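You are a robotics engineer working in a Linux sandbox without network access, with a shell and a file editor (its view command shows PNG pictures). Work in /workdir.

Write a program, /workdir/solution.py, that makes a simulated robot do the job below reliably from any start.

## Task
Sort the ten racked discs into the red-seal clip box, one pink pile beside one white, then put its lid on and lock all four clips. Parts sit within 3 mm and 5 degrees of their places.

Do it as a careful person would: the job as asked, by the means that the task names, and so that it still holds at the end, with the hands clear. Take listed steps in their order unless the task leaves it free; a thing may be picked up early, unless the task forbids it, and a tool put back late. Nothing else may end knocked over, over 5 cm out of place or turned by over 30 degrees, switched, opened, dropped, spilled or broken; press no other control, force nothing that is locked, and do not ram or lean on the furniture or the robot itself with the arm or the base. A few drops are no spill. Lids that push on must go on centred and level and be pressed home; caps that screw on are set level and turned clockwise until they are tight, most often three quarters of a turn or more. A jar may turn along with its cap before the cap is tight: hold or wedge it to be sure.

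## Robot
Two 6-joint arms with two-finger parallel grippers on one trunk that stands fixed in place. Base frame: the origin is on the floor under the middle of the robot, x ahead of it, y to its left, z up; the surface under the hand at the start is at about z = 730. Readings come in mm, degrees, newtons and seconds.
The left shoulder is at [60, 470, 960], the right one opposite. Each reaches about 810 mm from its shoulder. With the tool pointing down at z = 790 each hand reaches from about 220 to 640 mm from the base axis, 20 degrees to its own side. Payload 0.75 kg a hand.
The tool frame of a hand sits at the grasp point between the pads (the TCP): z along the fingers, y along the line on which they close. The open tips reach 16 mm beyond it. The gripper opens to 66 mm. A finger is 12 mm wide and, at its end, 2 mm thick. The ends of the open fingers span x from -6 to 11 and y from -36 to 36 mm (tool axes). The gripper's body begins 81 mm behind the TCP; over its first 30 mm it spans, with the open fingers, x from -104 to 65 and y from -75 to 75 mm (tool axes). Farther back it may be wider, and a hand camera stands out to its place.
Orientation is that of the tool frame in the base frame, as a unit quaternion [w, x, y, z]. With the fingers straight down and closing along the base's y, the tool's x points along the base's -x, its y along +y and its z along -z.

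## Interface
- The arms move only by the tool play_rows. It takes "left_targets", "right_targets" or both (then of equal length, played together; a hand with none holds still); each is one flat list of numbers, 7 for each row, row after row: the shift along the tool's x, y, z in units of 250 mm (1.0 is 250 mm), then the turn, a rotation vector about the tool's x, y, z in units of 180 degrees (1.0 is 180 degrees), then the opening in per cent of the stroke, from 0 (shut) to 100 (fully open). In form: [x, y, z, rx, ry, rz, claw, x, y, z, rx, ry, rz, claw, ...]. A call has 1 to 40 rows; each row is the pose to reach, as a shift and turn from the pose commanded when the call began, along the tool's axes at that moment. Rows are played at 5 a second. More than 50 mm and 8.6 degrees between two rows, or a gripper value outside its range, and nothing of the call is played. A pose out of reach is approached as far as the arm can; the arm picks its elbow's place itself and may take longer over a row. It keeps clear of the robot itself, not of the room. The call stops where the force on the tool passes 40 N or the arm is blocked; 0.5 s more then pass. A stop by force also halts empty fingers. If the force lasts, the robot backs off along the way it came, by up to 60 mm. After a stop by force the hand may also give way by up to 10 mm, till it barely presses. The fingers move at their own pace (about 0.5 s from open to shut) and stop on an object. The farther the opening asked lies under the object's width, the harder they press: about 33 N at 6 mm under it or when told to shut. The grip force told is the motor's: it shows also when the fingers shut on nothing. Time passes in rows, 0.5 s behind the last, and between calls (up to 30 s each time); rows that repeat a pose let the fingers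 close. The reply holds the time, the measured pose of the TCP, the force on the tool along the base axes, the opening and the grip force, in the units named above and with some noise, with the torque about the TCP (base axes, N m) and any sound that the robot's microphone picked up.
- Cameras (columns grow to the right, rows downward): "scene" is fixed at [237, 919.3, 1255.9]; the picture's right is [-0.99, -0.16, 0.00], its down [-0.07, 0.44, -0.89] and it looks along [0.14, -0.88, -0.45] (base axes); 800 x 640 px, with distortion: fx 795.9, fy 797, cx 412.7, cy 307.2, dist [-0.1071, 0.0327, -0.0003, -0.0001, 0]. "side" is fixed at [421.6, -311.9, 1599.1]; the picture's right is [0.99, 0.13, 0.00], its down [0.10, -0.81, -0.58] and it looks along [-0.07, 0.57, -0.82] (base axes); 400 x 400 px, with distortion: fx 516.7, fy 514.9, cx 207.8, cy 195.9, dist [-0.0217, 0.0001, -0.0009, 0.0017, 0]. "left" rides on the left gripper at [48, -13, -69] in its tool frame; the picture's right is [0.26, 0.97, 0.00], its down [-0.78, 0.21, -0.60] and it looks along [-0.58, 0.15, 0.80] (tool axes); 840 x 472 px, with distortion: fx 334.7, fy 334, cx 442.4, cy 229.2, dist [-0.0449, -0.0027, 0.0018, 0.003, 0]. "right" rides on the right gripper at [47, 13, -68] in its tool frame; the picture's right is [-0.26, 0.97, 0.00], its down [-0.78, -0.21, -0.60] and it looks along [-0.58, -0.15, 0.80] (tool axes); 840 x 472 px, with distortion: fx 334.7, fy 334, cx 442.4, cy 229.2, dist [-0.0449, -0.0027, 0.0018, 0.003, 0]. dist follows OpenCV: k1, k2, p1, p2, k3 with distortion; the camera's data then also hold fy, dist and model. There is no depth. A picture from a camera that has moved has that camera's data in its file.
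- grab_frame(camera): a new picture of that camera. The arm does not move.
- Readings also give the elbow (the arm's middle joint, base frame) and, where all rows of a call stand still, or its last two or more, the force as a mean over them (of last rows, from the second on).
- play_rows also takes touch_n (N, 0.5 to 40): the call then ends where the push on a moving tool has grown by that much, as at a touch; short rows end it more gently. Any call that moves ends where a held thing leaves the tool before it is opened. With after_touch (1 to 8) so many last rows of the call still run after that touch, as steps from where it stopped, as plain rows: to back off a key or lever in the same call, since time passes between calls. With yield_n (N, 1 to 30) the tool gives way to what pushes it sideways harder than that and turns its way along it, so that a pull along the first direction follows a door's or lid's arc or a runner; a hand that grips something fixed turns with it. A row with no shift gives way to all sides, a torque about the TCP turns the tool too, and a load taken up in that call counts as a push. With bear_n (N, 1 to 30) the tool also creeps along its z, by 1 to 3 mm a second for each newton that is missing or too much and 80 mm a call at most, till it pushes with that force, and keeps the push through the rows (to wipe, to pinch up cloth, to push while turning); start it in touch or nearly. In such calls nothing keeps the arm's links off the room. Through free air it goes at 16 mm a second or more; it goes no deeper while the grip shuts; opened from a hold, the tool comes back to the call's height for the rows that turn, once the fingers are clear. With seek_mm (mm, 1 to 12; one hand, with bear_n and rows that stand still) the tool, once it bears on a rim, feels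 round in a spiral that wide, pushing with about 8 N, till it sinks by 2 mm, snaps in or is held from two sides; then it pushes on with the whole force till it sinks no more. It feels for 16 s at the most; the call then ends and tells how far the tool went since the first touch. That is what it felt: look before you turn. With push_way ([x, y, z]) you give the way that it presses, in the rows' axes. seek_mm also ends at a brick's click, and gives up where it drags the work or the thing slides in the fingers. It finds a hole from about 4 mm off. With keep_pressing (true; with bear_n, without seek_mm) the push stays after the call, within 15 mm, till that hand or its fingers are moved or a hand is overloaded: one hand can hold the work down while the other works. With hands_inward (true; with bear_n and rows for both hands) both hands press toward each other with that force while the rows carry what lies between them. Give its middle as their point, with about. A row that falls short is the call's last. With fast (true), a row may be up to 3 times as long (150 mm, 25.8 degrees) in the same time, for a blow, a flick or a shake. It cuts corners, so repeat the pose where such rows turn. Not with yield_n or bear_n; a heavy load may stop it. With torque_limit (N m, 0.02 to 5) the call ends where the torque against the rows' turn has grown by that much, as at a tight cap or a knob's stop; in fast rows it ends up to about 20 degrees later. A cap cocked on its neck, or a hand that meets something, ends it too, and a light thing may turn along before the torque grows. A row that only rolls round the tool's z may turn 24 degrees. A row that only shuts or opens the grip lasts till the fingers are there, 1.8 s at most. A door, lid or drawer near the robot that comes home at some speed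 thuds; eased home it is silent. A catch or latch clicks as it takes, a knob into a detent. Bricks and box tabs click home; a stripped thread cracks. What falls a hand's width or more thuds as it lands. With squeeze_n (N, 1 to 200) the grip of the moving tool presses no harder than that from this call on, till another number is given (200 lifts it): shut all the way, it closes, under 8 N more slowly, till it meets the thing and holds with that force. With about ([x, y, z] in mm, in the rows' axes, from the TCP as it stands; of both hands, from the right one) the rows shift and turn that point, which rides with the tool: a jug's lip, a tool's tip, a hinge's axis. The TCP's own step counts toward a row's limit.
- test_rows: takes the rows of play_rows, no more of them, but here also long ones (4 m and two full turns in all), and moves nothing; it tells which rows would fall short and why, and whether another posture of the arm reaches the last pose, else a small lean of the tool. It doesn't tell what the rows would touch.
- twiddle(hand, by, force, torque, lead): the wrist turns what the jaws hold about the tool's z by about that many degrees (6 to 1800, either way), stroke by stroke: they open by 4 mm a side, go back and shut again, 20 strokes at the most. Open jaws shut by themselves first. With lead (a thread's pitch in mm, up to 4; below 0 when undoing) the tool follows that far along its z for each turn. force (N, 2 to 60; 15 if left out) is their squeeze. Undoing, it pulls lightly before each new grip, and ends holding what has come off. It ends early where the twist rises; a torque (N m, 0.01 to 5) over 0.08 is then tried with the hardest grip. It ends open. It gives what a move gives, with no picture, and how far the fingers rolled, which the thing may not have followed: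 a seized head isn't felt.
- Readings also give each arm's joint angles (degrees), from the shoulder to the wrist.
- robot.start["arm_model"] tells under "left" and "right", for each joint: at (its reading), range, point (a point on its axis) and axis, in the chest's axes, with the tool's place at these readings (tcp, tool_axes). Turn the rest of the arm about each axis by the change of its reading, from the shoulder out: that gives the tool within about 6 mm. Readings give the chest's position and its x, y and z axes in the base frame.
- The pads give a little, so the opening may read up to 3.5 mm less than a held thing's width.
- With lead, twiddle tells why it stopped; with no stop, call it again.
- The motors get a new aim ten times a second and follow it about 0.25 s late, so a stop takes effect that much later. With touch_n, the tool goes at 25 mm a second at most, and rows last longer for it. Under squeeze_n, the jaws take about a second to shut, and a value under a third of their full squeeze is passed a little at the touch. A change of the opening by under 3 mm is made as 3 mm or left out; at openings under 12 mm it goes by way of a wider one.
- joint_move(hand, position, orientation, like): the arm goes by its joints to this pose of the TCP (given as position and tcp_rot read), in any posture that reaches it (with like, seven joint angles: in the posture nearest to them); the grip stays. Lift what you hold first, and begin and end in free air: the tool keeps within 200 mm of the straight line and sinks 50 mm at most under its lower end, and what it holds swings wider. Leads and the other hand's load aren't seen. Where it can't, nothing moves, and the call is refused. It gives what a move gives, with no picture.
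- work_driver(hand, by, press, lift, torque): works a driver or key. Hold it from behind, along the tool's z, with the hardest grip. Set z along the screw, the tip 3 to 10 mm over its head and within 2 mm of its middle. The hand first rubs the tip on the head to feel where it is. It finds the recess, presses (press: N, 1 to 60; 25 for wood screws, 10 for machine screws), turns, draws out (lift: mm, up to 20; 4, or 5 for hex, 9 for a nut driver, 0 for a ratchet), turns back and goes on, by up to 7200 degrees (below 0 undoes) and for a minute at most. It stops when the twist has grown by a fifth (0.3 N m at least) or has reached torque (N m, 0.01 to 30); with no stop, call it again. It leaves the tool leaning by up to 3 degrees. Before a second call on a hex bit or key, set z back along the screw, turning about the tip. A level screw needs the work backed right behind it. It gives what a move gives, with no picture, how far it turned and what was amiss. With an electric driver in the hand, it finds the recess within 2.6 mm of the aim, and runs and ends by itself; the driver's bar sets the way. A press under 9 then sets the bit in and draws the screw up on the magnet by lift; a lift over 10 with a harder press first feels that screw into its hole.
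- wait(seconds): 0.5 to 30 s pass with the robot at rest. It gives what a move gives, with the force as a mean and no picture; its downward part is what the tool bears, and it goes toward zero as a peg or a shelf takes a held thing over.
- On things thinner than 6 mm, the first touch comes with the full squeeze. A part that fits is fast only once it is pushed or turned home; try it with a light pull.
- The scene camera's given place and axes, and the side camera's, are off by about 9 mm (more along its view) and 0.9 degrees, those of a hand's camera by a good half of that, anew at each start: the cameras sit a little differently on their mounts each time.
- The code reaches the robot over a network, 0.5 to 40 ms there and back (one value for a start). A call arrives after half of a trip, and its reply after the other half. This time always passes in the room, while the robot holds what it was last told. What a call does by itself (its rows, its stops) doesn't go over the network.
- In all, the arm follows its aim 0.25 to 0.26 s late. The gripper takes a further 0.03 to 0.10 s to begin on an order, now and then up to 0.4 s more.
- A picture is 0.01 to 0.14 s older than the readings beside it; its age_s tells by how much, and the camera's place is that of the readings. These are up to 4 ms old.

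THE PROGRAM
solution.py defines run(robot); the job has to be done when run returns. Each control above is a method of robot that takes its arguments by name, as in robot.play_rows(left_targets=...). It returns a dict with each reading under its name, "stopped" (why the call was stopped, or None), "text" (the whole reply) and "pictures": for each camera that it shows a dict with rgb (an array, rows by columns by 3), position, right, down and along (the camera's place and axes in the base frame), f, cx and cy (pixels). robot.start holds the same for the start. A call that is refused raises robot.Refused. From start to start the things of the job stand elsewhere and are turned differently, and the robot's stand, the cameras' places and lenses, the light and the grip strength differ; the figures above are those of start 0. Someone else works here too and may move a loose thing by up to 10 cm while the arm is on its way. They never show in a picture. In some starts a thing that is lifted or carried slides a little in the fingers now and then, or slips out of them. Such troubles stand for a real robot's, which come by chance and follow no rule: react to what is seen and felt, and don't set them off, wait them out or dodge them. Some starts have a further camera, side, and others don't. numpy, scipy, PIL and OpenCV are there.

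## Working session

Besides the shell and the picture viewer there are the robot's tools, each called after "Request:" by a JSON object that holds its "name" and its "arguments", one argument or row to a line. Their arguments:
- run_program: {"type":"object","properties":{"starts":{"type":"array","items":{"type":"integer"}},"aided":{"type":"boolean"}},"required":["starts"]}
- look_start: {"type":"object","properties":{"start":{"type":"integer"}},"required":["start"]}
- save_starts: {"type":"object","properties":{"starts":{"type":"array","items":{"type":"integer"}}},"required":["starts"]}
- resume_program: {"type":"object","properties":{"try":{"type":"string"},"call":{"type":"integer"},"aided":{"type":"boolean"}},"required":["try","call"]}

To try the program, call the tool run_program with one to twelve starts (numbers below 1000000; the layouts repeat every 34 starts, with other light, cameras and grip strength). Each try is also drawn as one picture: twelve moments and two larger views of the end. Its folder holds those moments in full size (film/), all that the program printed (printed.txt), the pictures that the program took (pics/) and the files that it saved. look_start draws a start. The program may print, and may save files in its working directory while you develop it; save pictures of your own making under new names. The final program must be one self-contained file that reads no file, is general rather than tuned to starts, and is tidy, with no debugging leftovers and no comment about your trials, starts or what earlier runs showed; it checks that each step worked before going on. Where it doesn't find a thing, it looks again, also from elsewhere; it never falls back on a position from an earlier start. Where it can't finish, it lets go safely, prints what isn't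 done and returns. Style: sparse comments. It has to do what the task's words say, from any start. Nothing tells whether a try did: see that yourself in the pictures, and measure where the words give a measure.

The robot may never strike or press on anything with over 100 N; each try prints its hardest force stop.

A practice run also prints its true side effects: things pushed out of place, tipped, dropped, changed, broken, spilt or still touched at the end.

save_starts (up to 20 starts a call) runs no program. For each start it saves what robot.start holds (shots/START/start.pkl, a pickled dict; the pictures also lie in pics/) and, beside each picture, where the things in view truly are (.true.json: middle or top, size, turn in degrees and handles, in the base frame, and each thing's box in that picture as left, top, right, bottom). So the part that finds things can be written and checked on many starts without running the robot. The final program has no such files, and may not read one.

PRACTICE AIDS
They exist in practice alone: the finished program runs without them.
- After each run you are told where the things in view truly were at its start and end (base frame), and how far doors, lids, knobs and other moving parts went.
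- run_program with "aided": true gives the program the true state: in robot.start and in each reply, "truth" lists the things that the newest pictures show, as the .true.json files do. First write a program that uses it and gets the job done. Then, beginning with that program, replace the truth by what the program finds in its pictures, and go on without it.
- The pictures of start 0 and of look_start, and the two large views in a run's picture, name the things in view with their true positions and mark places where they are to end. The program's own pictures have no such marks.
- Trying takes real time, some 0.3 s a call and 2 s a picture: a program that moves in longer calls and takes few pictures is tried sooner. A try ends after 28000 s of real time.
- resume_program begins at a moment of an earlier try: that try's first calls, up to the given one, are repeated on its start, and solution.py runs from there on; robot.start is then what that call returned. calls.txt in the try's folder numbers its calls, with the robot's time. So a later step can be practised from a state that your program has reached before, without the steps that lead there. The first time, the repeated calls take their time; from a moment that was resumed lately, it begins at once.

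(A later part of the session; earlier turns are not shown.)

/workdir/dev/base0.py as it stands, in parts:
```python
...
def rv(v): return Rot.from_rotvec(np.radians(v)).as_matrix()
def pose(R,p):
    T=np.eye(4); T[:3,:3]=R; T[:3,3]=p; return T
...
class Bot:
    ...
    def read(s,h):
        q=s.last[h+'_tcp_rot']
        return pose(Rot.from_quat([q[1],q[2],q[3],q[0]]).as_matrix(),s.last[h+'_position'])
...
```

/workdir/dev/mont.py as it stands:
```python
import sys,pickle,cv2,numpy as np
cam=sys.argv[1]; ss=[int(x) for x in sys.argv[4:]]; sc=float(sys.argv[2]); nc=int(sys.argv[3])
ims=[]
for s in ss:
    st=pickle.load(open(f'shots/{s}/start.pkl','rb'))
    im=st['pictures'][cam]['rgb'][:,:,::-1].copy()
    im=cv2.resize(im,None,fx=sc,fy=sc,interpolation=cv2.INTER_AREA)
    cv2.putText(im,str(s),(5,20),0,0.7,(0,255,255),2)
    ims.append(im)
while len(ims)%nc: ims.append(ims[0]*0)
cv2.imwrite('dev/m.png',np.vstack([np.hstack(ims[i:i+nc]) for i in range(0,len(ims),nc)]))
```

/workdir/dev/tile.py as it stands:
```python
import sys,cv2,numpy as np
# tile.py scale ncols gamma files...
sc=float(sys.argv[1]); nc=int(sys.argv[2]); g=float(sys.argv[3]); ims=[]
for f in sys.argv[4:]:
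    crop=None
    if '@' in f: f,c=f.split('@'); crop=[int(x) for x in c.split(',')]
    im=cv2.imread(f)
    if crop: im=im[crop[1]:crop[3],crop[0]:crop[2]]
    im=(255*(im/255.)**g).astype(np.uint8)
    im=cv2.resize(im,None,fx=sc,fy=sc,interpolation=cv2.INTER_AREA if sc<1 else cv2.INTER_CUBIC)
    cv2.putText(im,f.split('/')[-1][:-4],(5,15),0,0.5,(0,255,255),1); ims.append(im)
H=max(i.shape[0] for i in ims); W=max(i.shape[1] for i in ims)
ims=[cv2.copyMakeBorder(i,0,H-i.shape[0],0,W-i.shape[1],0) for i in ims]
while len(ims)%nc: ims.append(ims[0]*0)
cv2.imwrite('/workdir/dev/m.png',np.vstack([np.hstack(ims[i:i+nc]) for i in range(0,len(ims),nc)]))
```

View /workdir/dev/m.png

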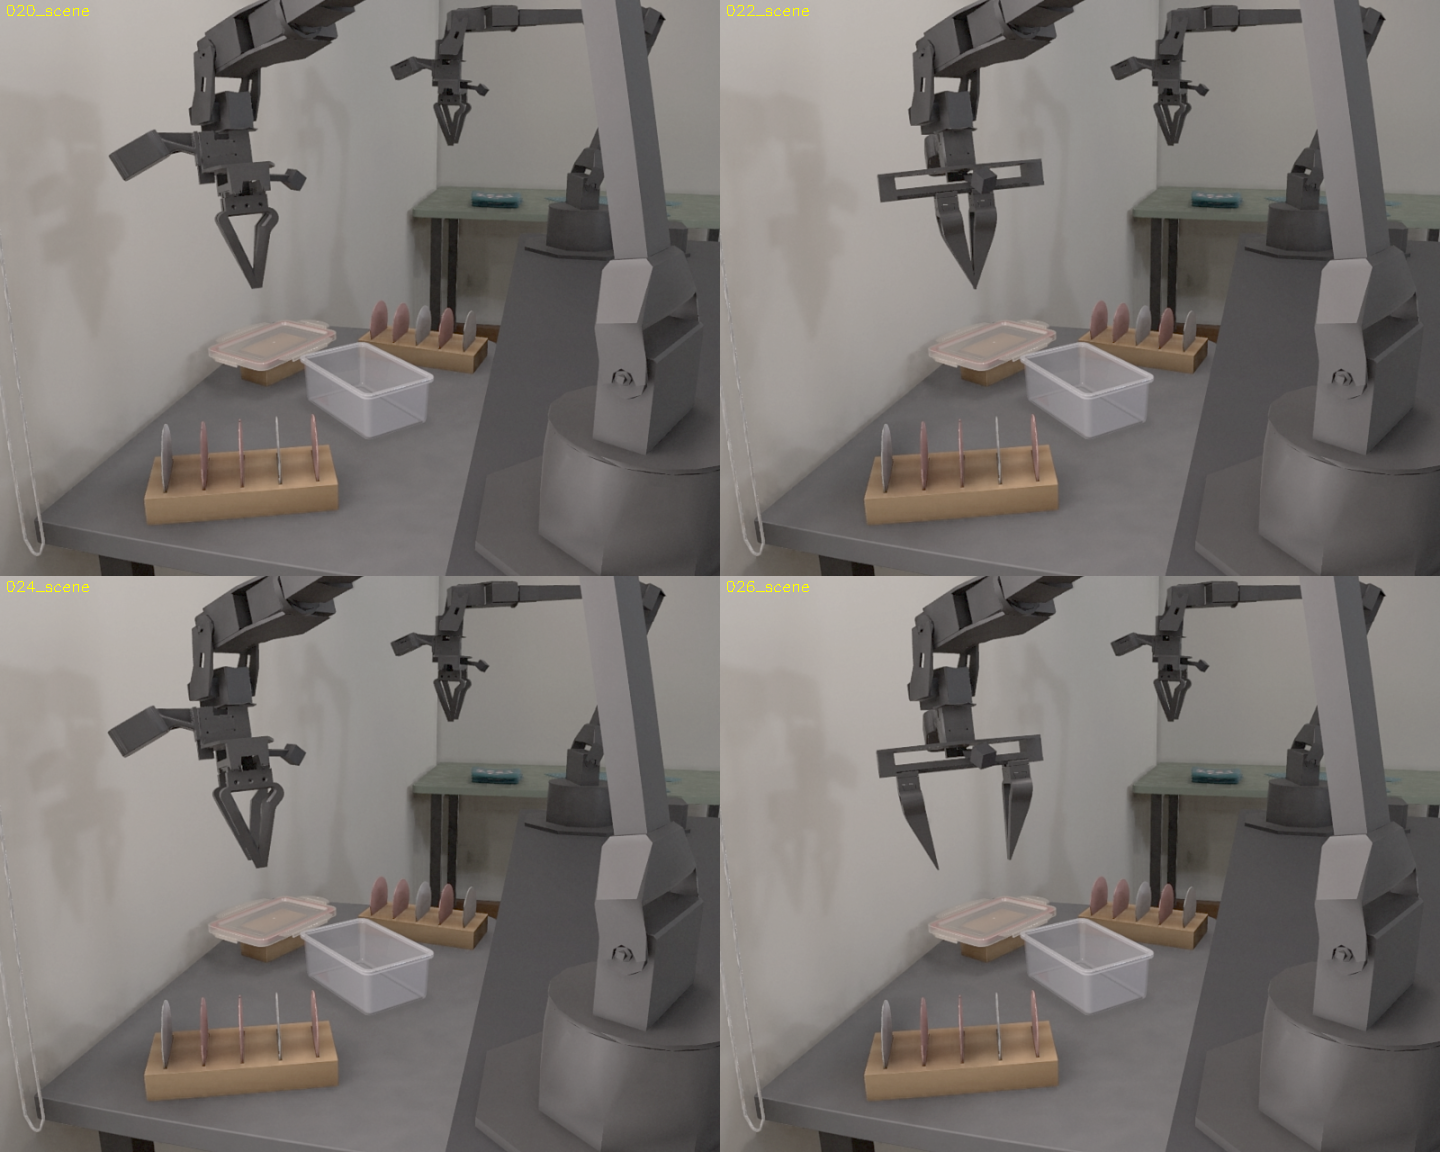

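```bash
cd /workdir && F=""; for s in 9 14 21; do P=runs/005_start$s/pics; F="$F $(ls $P/*left.png | sed -n '9p;12p') $(ls $P/*right.png | sed -n '10p;13p')"; done; python3 dev/tile.py 0.66 3 0.7 $F
```

```text
(no output)
```

View /workdir/dev/m.png

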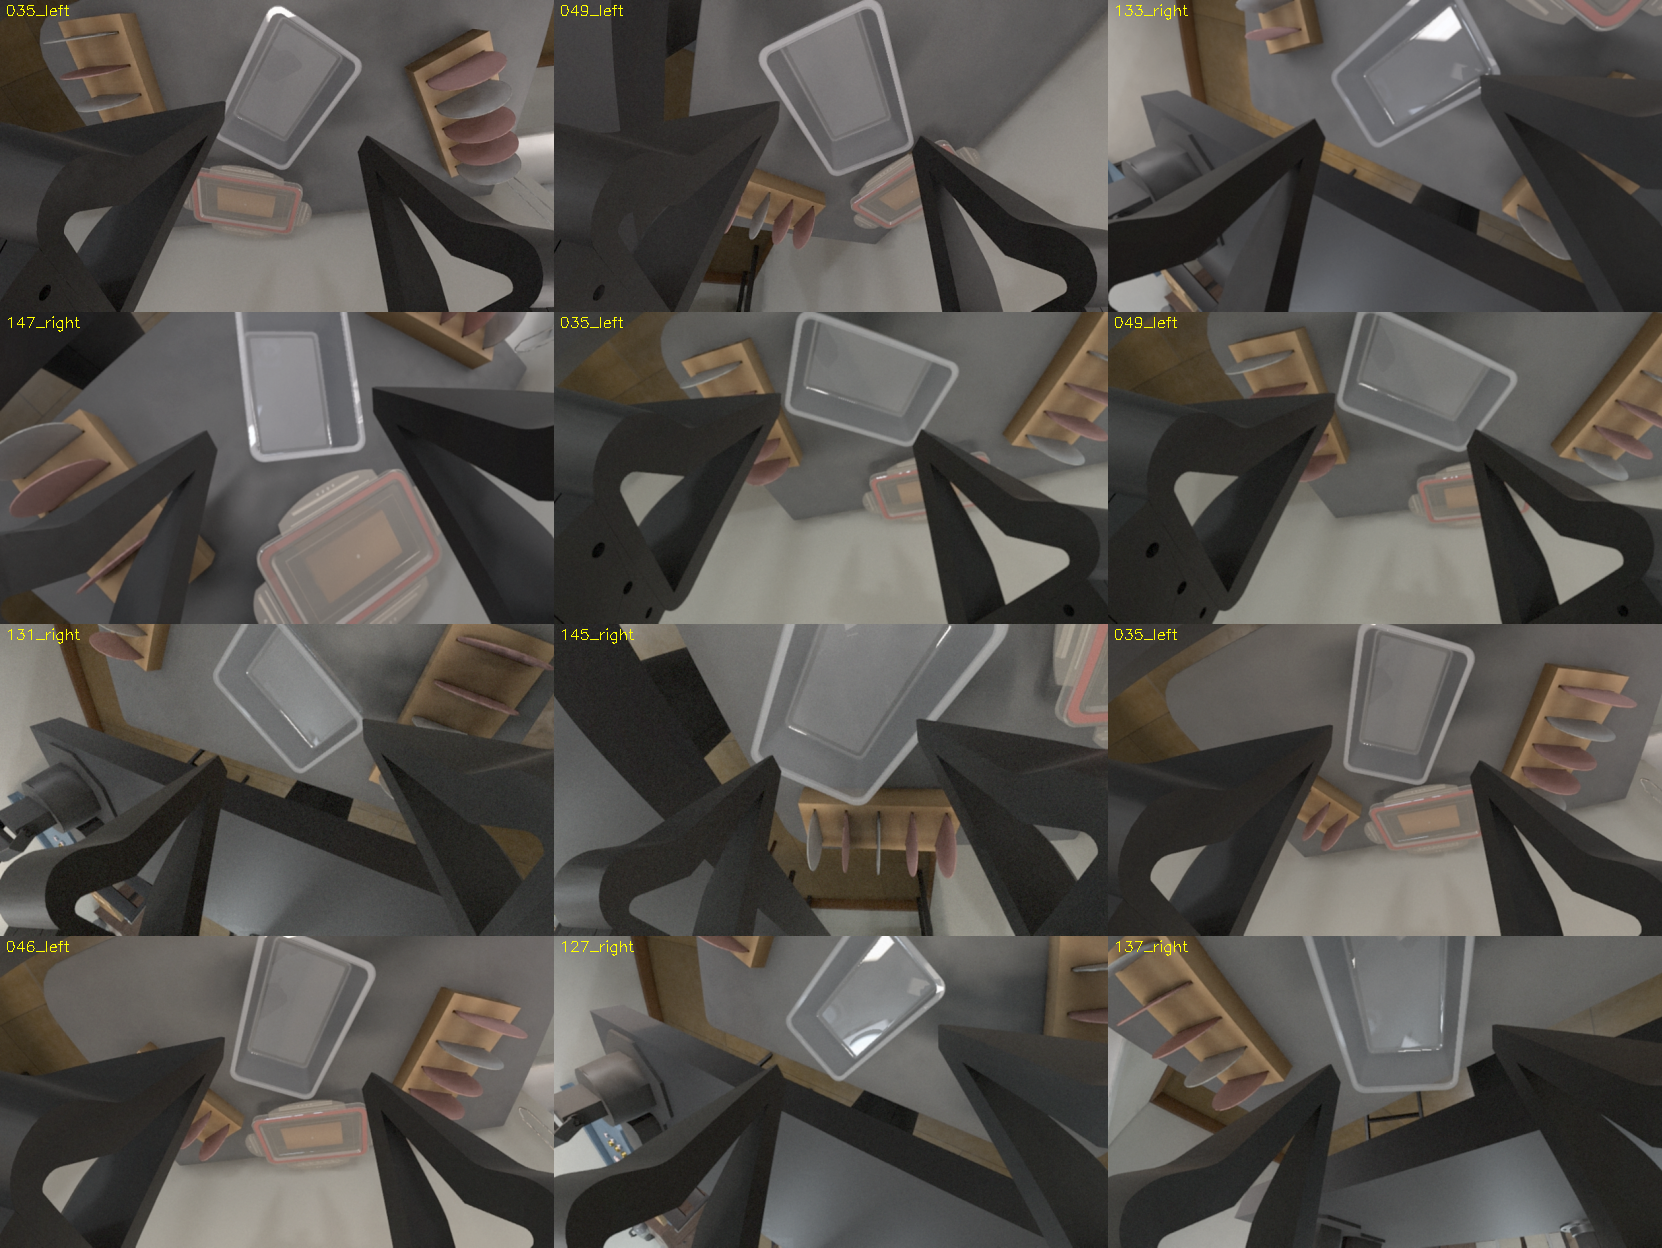

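```bash
cd /workdir && python3 dev/tile.py 2.6 2 0.8 runs/005_start9/pics/147_right.png@340,60,640,260 runs/005_start9/pics/147_right.png@380,230,680,430 runs/004_start0/pics/013_left.png@300,160,600,360 runs/004_start0/pics/008_left.png@100,0,400,200
```

```text
(no output)
```

View /workdir/dev/m.png

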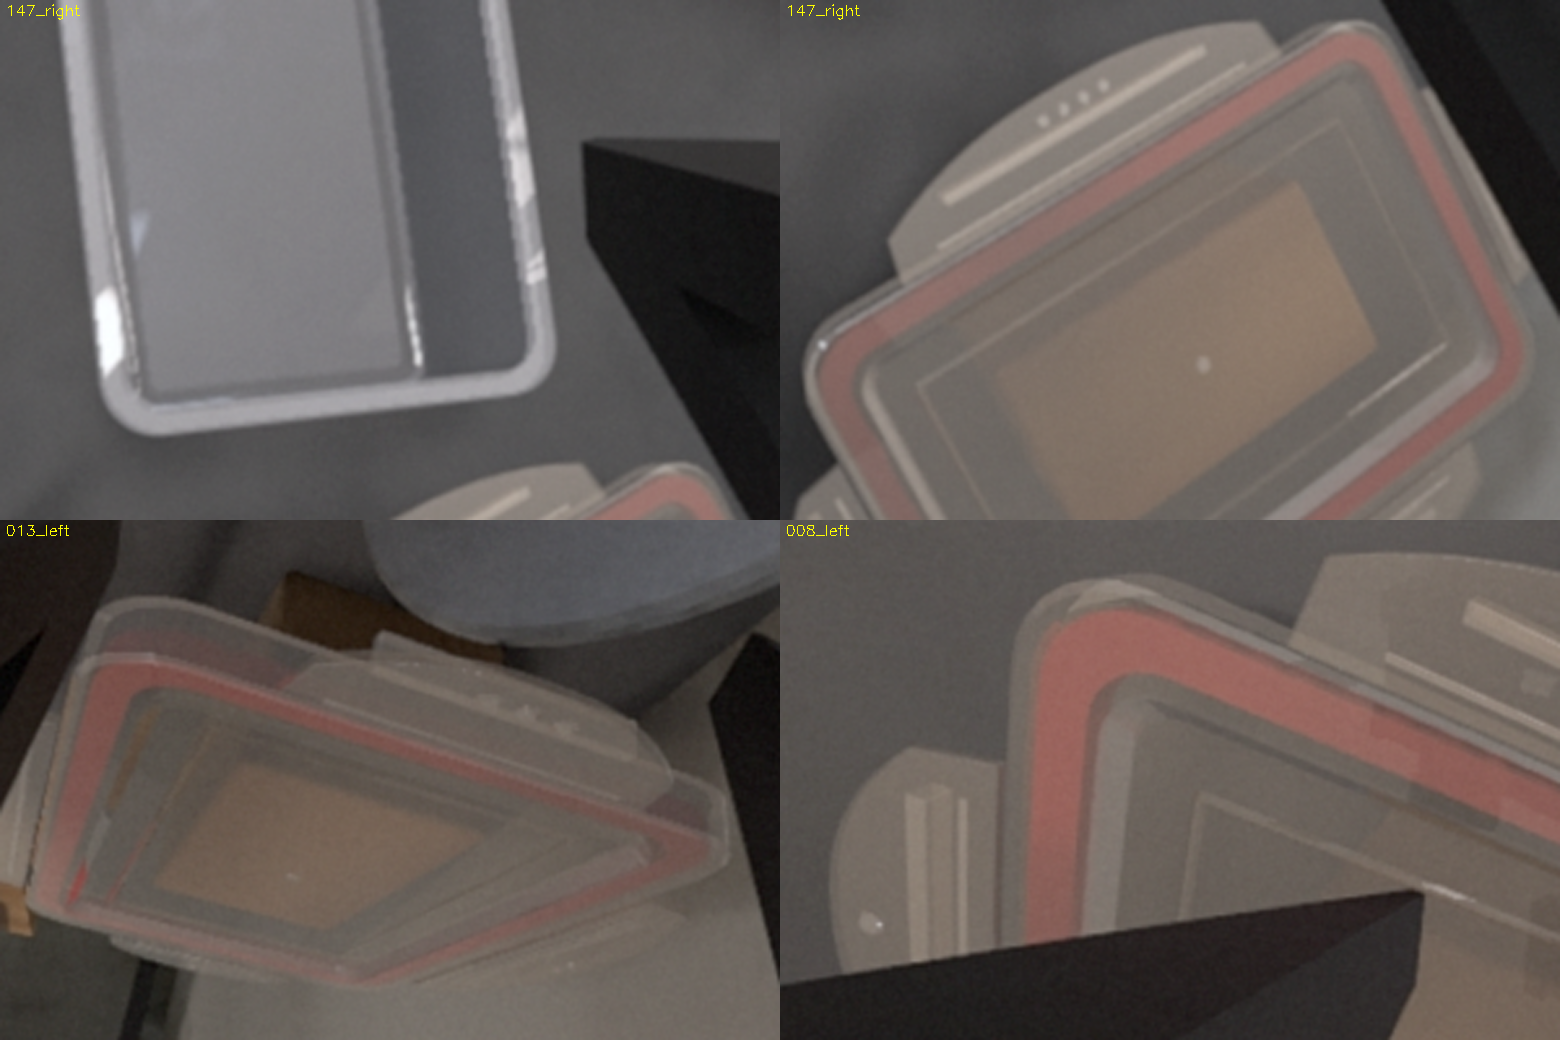

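```bash
cd /workdir && P=runs/005_start14/pics; F="$(ls $P/*left.png | sed -n '2p;4p;6p') $(ls $P/*right.png | sed -n '2p')"; python3 dev/tile.py 1 2 0.55 $F; python3 - <<'E'
import pickle
log=pickle.load(open('/workdir/runs/005_start14/log.pkl','rb'))
for e in log:
    if e['kind']=='pic' and e['tag']=='finger':
        p=e['rep']['pictures'][e['cam']]; print(e['cam'],e['read'][e['cam']+'_gripper_width'],p['f'],p['cx'],p['cy'],p['dist'],p['age_s'])
E
```

```text
left 66.1 334.7 442.4 229.2 [-0.0449 -0.0027  0.0018  0.003   0.    ] 0.063
left 50.0 334.7 442.4 229.2 [-0.0449 -0.0027  0.0018  0.003   0.    ] 0.076
left 35.0 334.7 442.4 229.2 [-0.0449 -0.0027  0.0018  0.003   0.    ] 0.089
left 19.9 334.7 442.4 229.2 [-0.0449 -0.0027  0.0018  0.003   0.    ] 0.069
left 10.1 334.7 442.4 229.2 [-0.0449 -0.0027  0.0018  0.003   0.    ] 0.081
left 0.0 334.7 442.4 229.2 [-0.0449 -0.0027  0.0018  0.003   0.    ] 0.094
right 66.1 334.7 442.4 229.2 [-0.0449 -0.0027  0.0018  0.003   0.    ] 0.064
right 50.0 334.7 442.4 229.2 [-0.0449 -0.0027  0.0018  0.003   0.    ] 0.077
right 35.0 334.7 442.4 229.2 [-0.0449 -0.0027  0.0018  0.003   0.    ] 0.09
right 19.9 334.7 442.4 229.2 [-0.0449 -0.0027  0.0018  0.003   0.    ] 0.093
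right 10.1 334.7 442.4 229.2 [-0.0449 -0.0027  0.0018  0.003   0.    ] 0.073
right 0.0 334.7 442.4 229.2 [-0.0449 -0.0027  0.0018  0.003   0.    ] 0.086
```

View /workdir/dev/m.png

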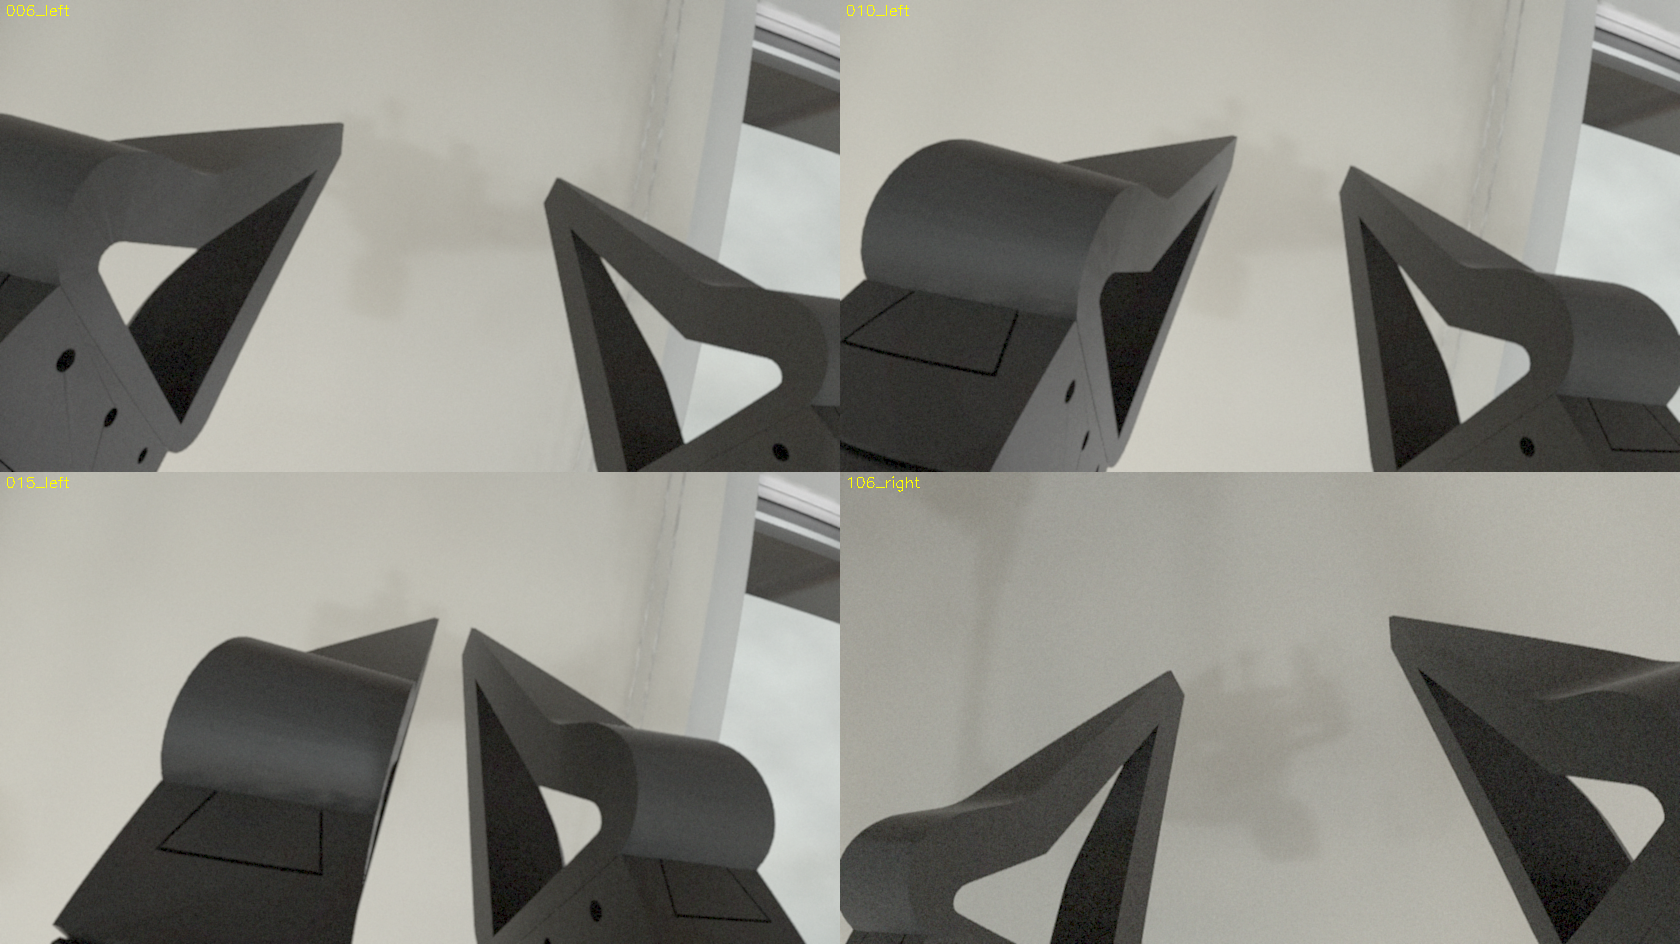

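```bash
cd /workdir && cat > dev/vis0.py <<'E'
exec(open('/workdir/dev/base0.py').read())
from scipy.optimize import least_squares
inv=np.linalg.inv
def app(T,P): return np.asarray(P,float)@T[:3,:3].T+T[:3,3]
def twist(x): return pose(rv(x[3:6]),x[:3])
def unit(v): return v/(np.linalg.norm(v,axis=-1,keepdims=True)+1e-12)
class View:
    def __init__(s,p):
        s.f=np.array([p['f'],p.get('fy',p['f'])]); s.c=np.array([p['cx'],p['cy']]); s.d=np.array(p.get('dist',np.zeros(5)))
        s.pose=pose(Rot.from_matrix(np.array([p['right'],p['down'],p['along']]).T).as_matrix(),p['position'])
        s.rgb=p['rgb']; s.h,s.w=s.rgb.shape[:2]; s._c={}
    def ch(s,k):
        if k not in s._c:
            im=cv2.GaussianBlur(s.rgb.astype(np.float32),(0,0),0.7 if k=='lum' else 1.0); t=im.sum(2)+30
            s._c[k]={'lum':lambda:np.log(t),'red':lambda:2*(im[...,0]-im[...,1]-np.maximum(im[...,1]-im[...,2],0))/t,'wood':lambda:3*(im[...,1]-im[...,2])/t}[k]()
        return s._c[k]
    def proj(s,P):
        z=np.maximum(P[...,2],1); x=P[...,0]/z; y=P[...,1]/z; r=np.minimum(x*x+y*y,3.); k1,k2,p1,p2,k3=s.d
        g=1+r*(k1+r*(k2+r*k3))
        return np.stack([x*g+2*p1*x*y+p2*(r+2*x*x),y*g+p1*(r+2*y*y)+2*p2*x*y],-1)*s.f+s.c
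    def inside(s,uv,m=3): return (uv[...,0]>m)&(uv[...,1]>m)&(uv[...,0]<s.w-1-m)&(uv[...,1]<s.h-1-m)
def samp(img,uv):
    sh=uv.shape[:-1]; m=uv.reshape(-1,sh[-1],2).astype(np.float32)
    return cv2.remap(img,m,None,cv2.INTER_LINEAR,borderMode=cv2.BORDER_REPLICATE).reshape(sh)
def normals(v,P,T,I):
    uv=v.proj(P); t=unit(v.proj(P+0.1*T)-uv); n=np.stack([-t[:,1],t[:,0]],1)
    return uv,n*np.sign(((v.proj(P+0.1*I)-uv)*n).sum(1))[:,None]
def seek(img,uv,n,reach,signed=True):
    o=np.arange(-reach-1,reach+1.01,0.5); t=np.stack([-n[:,1],n[:,0]],1)
    pr=sum(samp(img,uv[:,None]+o[None,:,None]*n[:,None]+k*t[:,None]) for k in(-1.5,0,1.5))/3
    g=pr[:,4:]-pr[:,:-4]; o=o[2:-2]
    if not signed: g=abs(g)
    i=np.clip((g*np.exp(-0.5*(o/reach)**2)).argmax(1),1,len(o)-2); k=np.arange(len(i))
    a,b,c=g[k,i-1],g[k,i],g[k,i+1]
    ok=(b>=a)&(b>=c)
    return o[i]+0.5*np.clip(0.5*(a-c)/np.minimum(a-2*b+c,-1e-6),-1,1),np.where(ok,b,0)
def piclog(run,tag=None):
    for e in pickle.load(open(f'/workdir/runs/{run}/log.pkl','rb')):
        if e['kind']=='pic' and (tag is None or e['tag']==tag): yield e
def readpose(rep,h):
    q=rep[h+'_tcp_rot']; return pose(Rot.from_quat([q[1],q[2],q[3],q[0]]).as_matrix(),rep[h+'_position'])
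E
cat > dev/a2.py <<'E'
exec(open('/workdir/dev/vis0.py').read())
np.set_printoptions(precision=4)
for h in('left','right'):
  for run in('005_start9','005_start14','005_start21'):
    Ms=[inv(readpose(e['read'],h))@View(e['rep']['pictures'][h]).pose for e in piclog(run) if e['cam']==h]
    M=np.mean(Ms,0); print(h,run,M[:3].T.ravel(),np.std(Ms,0)[:3,3])
for s in range(0,40,5):
    st=pickle.load(open(f'/workdir/shots/{s}/start.pkl','rb')); p=st['pictures']['left']; print(p['f'],p['cx'],p['cy'],p['rgb'].shape,(inv(readpose(st,'left'))@View(p).pose)[:3,3])
E
python3 dev/a2.py
```

```text
left 005_start9 [  0.2581   0.9661   0.0014  -0.7743   0.2077  -0.5978  -0.5778   0.1532   0.8016  48.0735 -12.1615 -69.8322] [0.6026 0.6097 0.2458]
left 005_start14 [  0.2572   0.9664  -0.0005  -0.7759   0.2062  -0.5962  -0.576    0.1538   0.8028  48.0685 -12.8806 -70.019 ] [0.4613 0.5735 0.3649]
left 005_start21 [  0.2565   0.9665  -0.      -0.7758   0.2059  -0.5965  -0.5765   0.153    0.8026  47.6024 -13.0549 -69.5652] [0.4512 0.3676 0.2389]
right 005_start9 [ -0.2536   0.9673   0.0002  -0.7757  -0.2032  -0.5975  -0.5779  -0.1517   0.8019  47.778   12.5484 -69.1249] [0.431  0.2982 0.2345]
right 005_start14 [ -0.2551   0.9669  -0.0006  -0.776   -0.2051  -0.5964  -0.5768  -0.1517   0.8027  47.7469  12.5344 -69.1803] [0.1578 0.2716 0.2078]
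right 005_start21 [ -0.2557   0.9668   0.0001  -0.7759  -0.2051  -0.5965  -0.5767  -0.1526   0.8026  47.7209  12.6291 -69.1336] [0.1682 0.2053 0.1974]
334.7 442.4 229.2 (472, 840, 3) [ 47.5529 -13.4741 -69.7228]
334.7 442.4 229.2 (472, 840, 3) [ 48.4269 -13.1718 -69.7082]
334.7 442.4 229.2 (472, 840, 3) [ 47.8778 -13.4721 -70.3064]
334.7 442.4 229.2 (472, 840, 3) [ 47.1997 -12.6    -69.7315]
334.7 442.4 229.2 (472, 840, 3) [ 47.9394 -12.0803 -69.7035]
334.7 442.4 229.2 (472, 840, 3) [ 48.0164 -13.7731 -70.1123]
334.7 442.4 229.2 (472, 840, 3) [ 42.3365 -10.6784 -62.9835]
334.7 442.4 229.2 (472, 840, 3) [ 48.0619 -13.9135 -69.813 ]
```

```bash
cd /workdir && cat > dev/a2.py <<'E'
exec(open('/workdir/dev/vis0.py').read())
np.set_printoptions(precision=2)
for s in range(40):
    st=pickle.load(open(f'/workdir/shots/{s}/start.pkl','rb'))
    o=[]
    for h in('left','right'):
        p=st['pictures'][h]; M=inv(readpose(st,h))@View(p).pose
        if abs(M[0,3]-47.8)>1.2 or abs(M[2,3]+69.3)>1.5 or p['f']!=334.7: o+=[h,p['f'],p['cx'],p['cy'],p['rgb'].shape,M[:3,3],M[:3,2]]
    if o: print(s,*o)
print([ (round(pickle.load(open(f'/workdir/shots/{s}/start.pkl','rb'))['pictures']['scene']['f'])) for s in range(40)])
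E
python3 dev/a2.py;  python3 dev/mont.py left 0.4 5 $(seq 20 39)
```

```text
19 left 334.7 442.4 229.2 (472, 840, 3) [ 45.36 -12.77 -67.32] [-0.58  0.15  0.8 ]
28 left 334.7 442.4 229.2 (472, 840, 3) [ 46.69 -12.94 -67.71] [-0.58  0.15  0.8 ]
30 left 334.7 442.4 229.2 (472, 840, 3) [ 42.34 -10.68 -62.98] [-0.58  0.15  0.8 ]
37 right 334.7 442.4 229.2 (472, 840, 3) [ 44.11  11.62 -60.02] [-0.58 -0.15  0.8 ]
[796, 734, 796, 796, 796, 796, 796, 796, 756, 796, 796, 796, 796, 796, 796, 796, 796, 796, 796, 792, 743, 796, 796, 796, 796, 796, 796, 796, 749, 710, 730, 796, 796, 745, 796, 796, 747, 703, 796, 796]
```

View /workdir/dev/m.png

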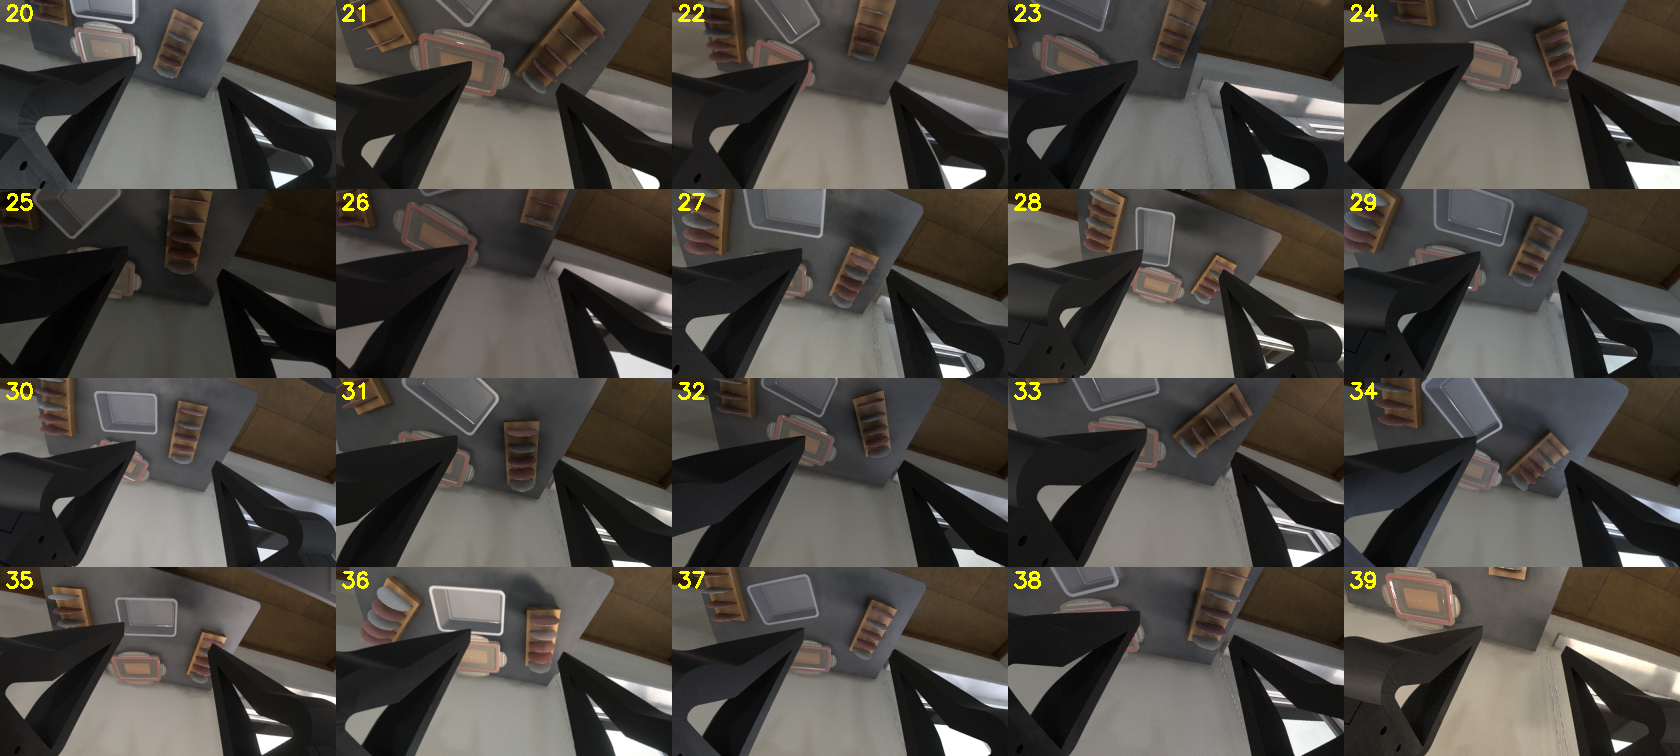

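```bash
cd /workdir && cat > dev/a3.py <<'E'
exec(open('/workdir/dev/vis0.py').read())
np.set_printoptions(precision=2)
def fedges(G,op):
    P=[];T=[];I=[]
    for (a,b),n,ins in zip(G.reshape(3,2,3),(14,5,22),([0.7,0.7,0.3],[0,-1,0.3],[-0.6,-1,0])):
        for sg in(1,-1):
            t=np.linspace(0,1,n)[:,None]; m=np.array([1,sg,1])
            P.append((a+(b-a)*t+[0,op/2,0])*m); T.append(np.tile(unit(b-a)*m,(n,1))); I.append(np.tile(np.array(ins)*m,(n,1)))
    return map(np.vstack,(P,T,I))
sets=[]
for run in('005_start14','005_start9','005_start21'):
    for h in('left','right'):
        es=[e for e in piclog(run,'finger') if e['cam']==h]
        M=inv(readpose(es[3]['read'],h))@View(es[3]['rep']['pictures'][h]).pose
        sets.append([run+h,M,[(View(e['rep']['pictures'][h]),e['read'][h+'_gripper_width']) for e in es[:4]]])
v=sets[0][2][0][0]; M=sets[0][1]
obs={0:[(66.1,-1,343,124),(66.1,1,558,178),(35,-1,397,136),(35,1,512,166),(10.1,-1,438,147),(10.1,1,472,156)],1:[(66.1,-1,341,155),(66.1,1,544,204),(35,1,499,193),(10.1,1,462,183)]}
lines={(0,2):[(66.1,-1,120,141),(66.1,1,760,288),(35,-1,225,163),(35,1,690,270),(10.1,-1,310,180),(10.1,1,630,252)],(1,3):[(66.1,-1,195,438),(66.1,1,597,470),(35,-1,282,455),(35,1,532,470),(10.1,1,474,455)]}
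def res(x):
    C=inv(M@twist(x[:6])); G=x[6:].reshape(4,3); r=[x[:3]/5,x[3:6]/.5,(G[:2,2]-16)*3,(G[:2,1]-0.5)*2,[(G[0,0]+G[1,0])*2],(G[2:,2]-[-25,-50])]
    f=lambda k,o,s:v.proj(app(C,(G[k]+[0,o/2,0])*[1,s,1]))
    for k,l in obs.items():
        for o,s,a,b in l: r.append(f(k,o,s)-[a,b])
    for (k,j),l in lines.items():
        for o,s,a,b in l:
            p=f(k,o,s); t=unit(f(j,o,s)-p); d=[a,b]-p; r.append([(t[0]*d[1]-t[1]*d[0])/2])
    return np.concatenate(r)
r=least_squares(res,np.r_[np.zeros(6),5,0,16,-5,0,16,20,20,-25,-28,6,-50]); print(r.x,r.fun)
g=r.x[6:].reshape(4,3)
G=np.array([g[0]+(g[2]-g[0])*.06,g[0]+(g[2]-g[0])*.9,g[0]+(g[1]-g[0])*.2,g[0]+(g[1]-g[0])*.8,g[1]+(g[3]-g[1])*.05,g[1]+(g[3]-g[1])*.9]); x14=r.x[:6]
for s in range(40):
    st=pickle.load(open(f'/workdir/shots/{s}/start.pkl','rb'))
    for h in('left','right'):
        vv=View(st['pictures'][h]); sets.append([f'{s}{h}',inv(readpose(st,h))@vv.pose,[(vv,66.0)]])
def coarse(M,views,G):
    g=np.arange(-15,15.1,1.25); D=np.stack(np.meshgrid(g,g,g),-1).reshape(-1,3); sc=0
    for v,o in views:
        P,T,I=fedges(G,o); C=inv(M); P=app(C,P); uv,n=normals(v,P,T@C[:3,:3].T,I@C[:3,:3].T)
        im=cv2.GaussianBlur(v.ch('lum'),(0,0),2.5); U=v.proj(P[None]-D[:,None])
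        sc=sc+np.clip(samp(im,U+4*n)-samp(im,U-4*n),-.4,.4).mean(1)
    return np.r_[D[sc.argmax()],0,0,0]
X=[coarse(M,vs,G) for _,M,vs in sets]
for it,reach in enumerate((10,6,4,3,3)):
    O=[]
    for (nm,M,vs),x in zip(sets,X):
        oo=[]
        for v,o in vs:
            P,T,I=fedges(G,o); C=inv(M@twist(x)); uv,n=normals(v,app(C,P),T@C[:3,:3].T,I@C[:3,:3].T)
            d,st=seek(v.ch('lum'),uv,n,reach); oo.append((uv+d[:,None]*n,n,(st>0.08)&v.inside(uv)))
        O.append(oo)
    def r1(k,x,G):
        C=inv(sets[k][1]@twist(x))
        return np.concatenate([x[:3]/6,x[3:]/.4]+[((v.proj(app(C,next(fedges(G,o))))-u)*n).sum(1)*w for (v,o),(u,n,w) in zip(sets[k][2],O[k])])
    for gn in range(4):
        H=np.eye(18)*0.01; gg=np.zeros(18); parts=[]
        for k in range(len(sets)):
            r0=r1(k,X[k],G); w=1/np.sqrt(1+(r0/1.0)**2); w[:6]=1
            Jx=np.array([(r1(k,X[k]+1e-3*e,G)-r0)/1e-3 for e in np.eye(6)]).T*w[:,None]
            Jg=np.array([(r1(k,X[k],G+1e-3*e.reshape(6,3))-r0)/1e-3 for e in np.eye(18)]).T*w[:,None]; r0=r0*w
            A=inv(Jx.T@Jx); B=Jx.T@Jg; H+=Jg.T@Jg-B.T@A@B; gg+=Jg.T@r0-B.T@A@Jx.T@r0; parts.append((A,B,Jx.T@r0))
        for k in (0,1,2):
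            t=unit(G[2*k+1]-G[2*k]); 
            for j in(2*k,2*k+1): H[3*j:3*j+3,3*j:3*j+3]+=1e3*np.outer(t,t)
        dg=-np.linalg.solve(H,gg); G=G+dg.reshape(6,3)
        X=[x-A@(b+B@dg) for x,(A,B,b) in zip(X,parts)]
    print(G.ravel())
for k in range(len(sets)):
    r0=r1(k,X[k],G)[6:]
    if k<16 or sets[k][0][:2] in('30','37','19') or np.std(r0)>.6: print(sets[k][0],X[k],round(np.std(r0),2),round((r0!=0).mean(),2))
X=np.array(X); print(X.mean(0),X.std(0),abs(X).max(0))
pickle.dump((G,{s[0]:s[1]@twist(x) for s,x in zip(sets,X)}),open('/workdir/dev/finger.pkl','wb'))
E
time python3 dev/a3.py
```

```text
[ -2.35   7.45  -3.03  -0.06  -0.16  -0.26   4.97   0.28  16.01  -4.95   0.04  16.02  12.7   20.   -25.03 -28.68   6.79 -49.97] [-0.47  1.49 -0.61 -0.12 -0.32 -0.52  0.04  0.05 -0.44 -0.91  0.05 -0.03  0.03 -0.05 -0.38  0.01 -0.21 -0.38  0.8  -0.41 -0.21  0.19  0.16  0.69 -0.13 -0.34
  0.07 -0.29 -0.55  0.31 -0.31  0.22  0.78 -0.47  0.22 -0.2   0.16 -0.06 -1.24  0.43  0.09 -0.13  0.06  0.23]
[  7.95   3.38  14.93  15.03  18.58 -20.09   2.96   0.13  18.    -2.99   0.03  17.79  -4.36   0.68  12.11 -24.59   6.28 -43.97]
[  8.11   2.95  14.78  15.17  18.19 -20.23   3.     0.12  17.02  -2.94   0.12  16.47  -3.75   0.58  11.88 -24.01   6.19 -44.19]
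[  8.06   3.05  14.82  15.14  18.25 -20.21   3.     0.05  16.9   -2.95   0.18  16.67  -3.73   0.55  11.87 -23.99   6.16 -44.2 ]
[  8.06   3.04  14.81  15.13  18.26 -20.21   3.01   0.04  16.81  -2.95   0.15  16.7   -3.71   0.54  11.87 -23.96   6.14 -44.22]
[  8.06   3.07  14.83  15.14  18.25 -20.21   3.     0.04  16.83  -2.96   0.17  16.73  -3.71   0.54  11.86 -23.95   6.14 -44.22]
005_start14left [-1.62  4.75 -3.83 -0.03 -0.1  -0.13] 0.22 0.93
005_start14right [ 0.5  -1.81 -3.36 -0.17  0.12  0.25] 0.18 0.93
005_start9left [-2.28 -3.04 -4.99  0.67  0.17  0.11] 0.29 0.81
005_start9right [ 1.48  3.13 10.48  0.25 -0.33  0.36] 0.18 0.88
005_start21left [-1.51 -4.35 -0.64  0.02 -0.05  0.03] 0.23 0.85
005_start21right [-4.08 -1.23  6.11 -0.15 -0.29 -0.04] 0.23 0.89
0left [-6.53 -3.51  7.78  0.09  0.41 -0.1 ] 0.23 0.85
0right [ -3.45   2.25 -13.17  -0.12   0.06   0.22] 0.08 0.93
1left [-1.21 -3.07  6.17  0.06  0.09  0.06] 0.14 0.93
1right [ 4.05  1.55 -1.96 -0.16  0.13 -0.07] 0.12 0.96
2left [ 0.58  2.65  1.88 -0.21  0.28  0.32] 0.15 0.99
2right [ 0.45 -1.43  9.84 -0.02 -0.16 -0.04] 0.17 0.89
3left [ 3.12  5.11  1.88 -0.25 -0.05 -0.34] 0.24 0.94
3right [-4.6  -1.38  0.56  0.25 -0.6   0.25] 0.17 0.93
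4left [ 0.5   3.38  2.71 -0.1   0.35  0.18] 0.12 0.93
4right [ 2.59  1.94 -6.04 -0.2   0.06  0.12] 0.2 0.89
19left [  2.55   3.2  -14.1    0.15   0.61  -0.13] 0.21 0.94
19right [ 0.43 -1.19 -1.13 -0.45  0.07  0.26] 0.17 0.98
30left [  0.4   -2.82 -20.02   0.57   0.23  -0.43] 0.2 0.94
30right [ 8.    1.75  2.16  0.19 -0.07 -0.32] 0.19 0.99
37left [-1.08 -4.29 -0.41  0.06  0.16  0.12] 0.12 0.94
37right [  5.16   7.17 -15.54   0.13   0.66  -0.96] 0.31 0.89
[-0.06 -0.05 -0.04 -0.03  0.02 -0.02] [2.81 3.27 6.71 0.28 0.3  0.3 ] [ 8.    7.17 20.02  0.67  0.67  0.98]
real	0m18.093s
user	0m17.453s
sys	0m1.397s
```

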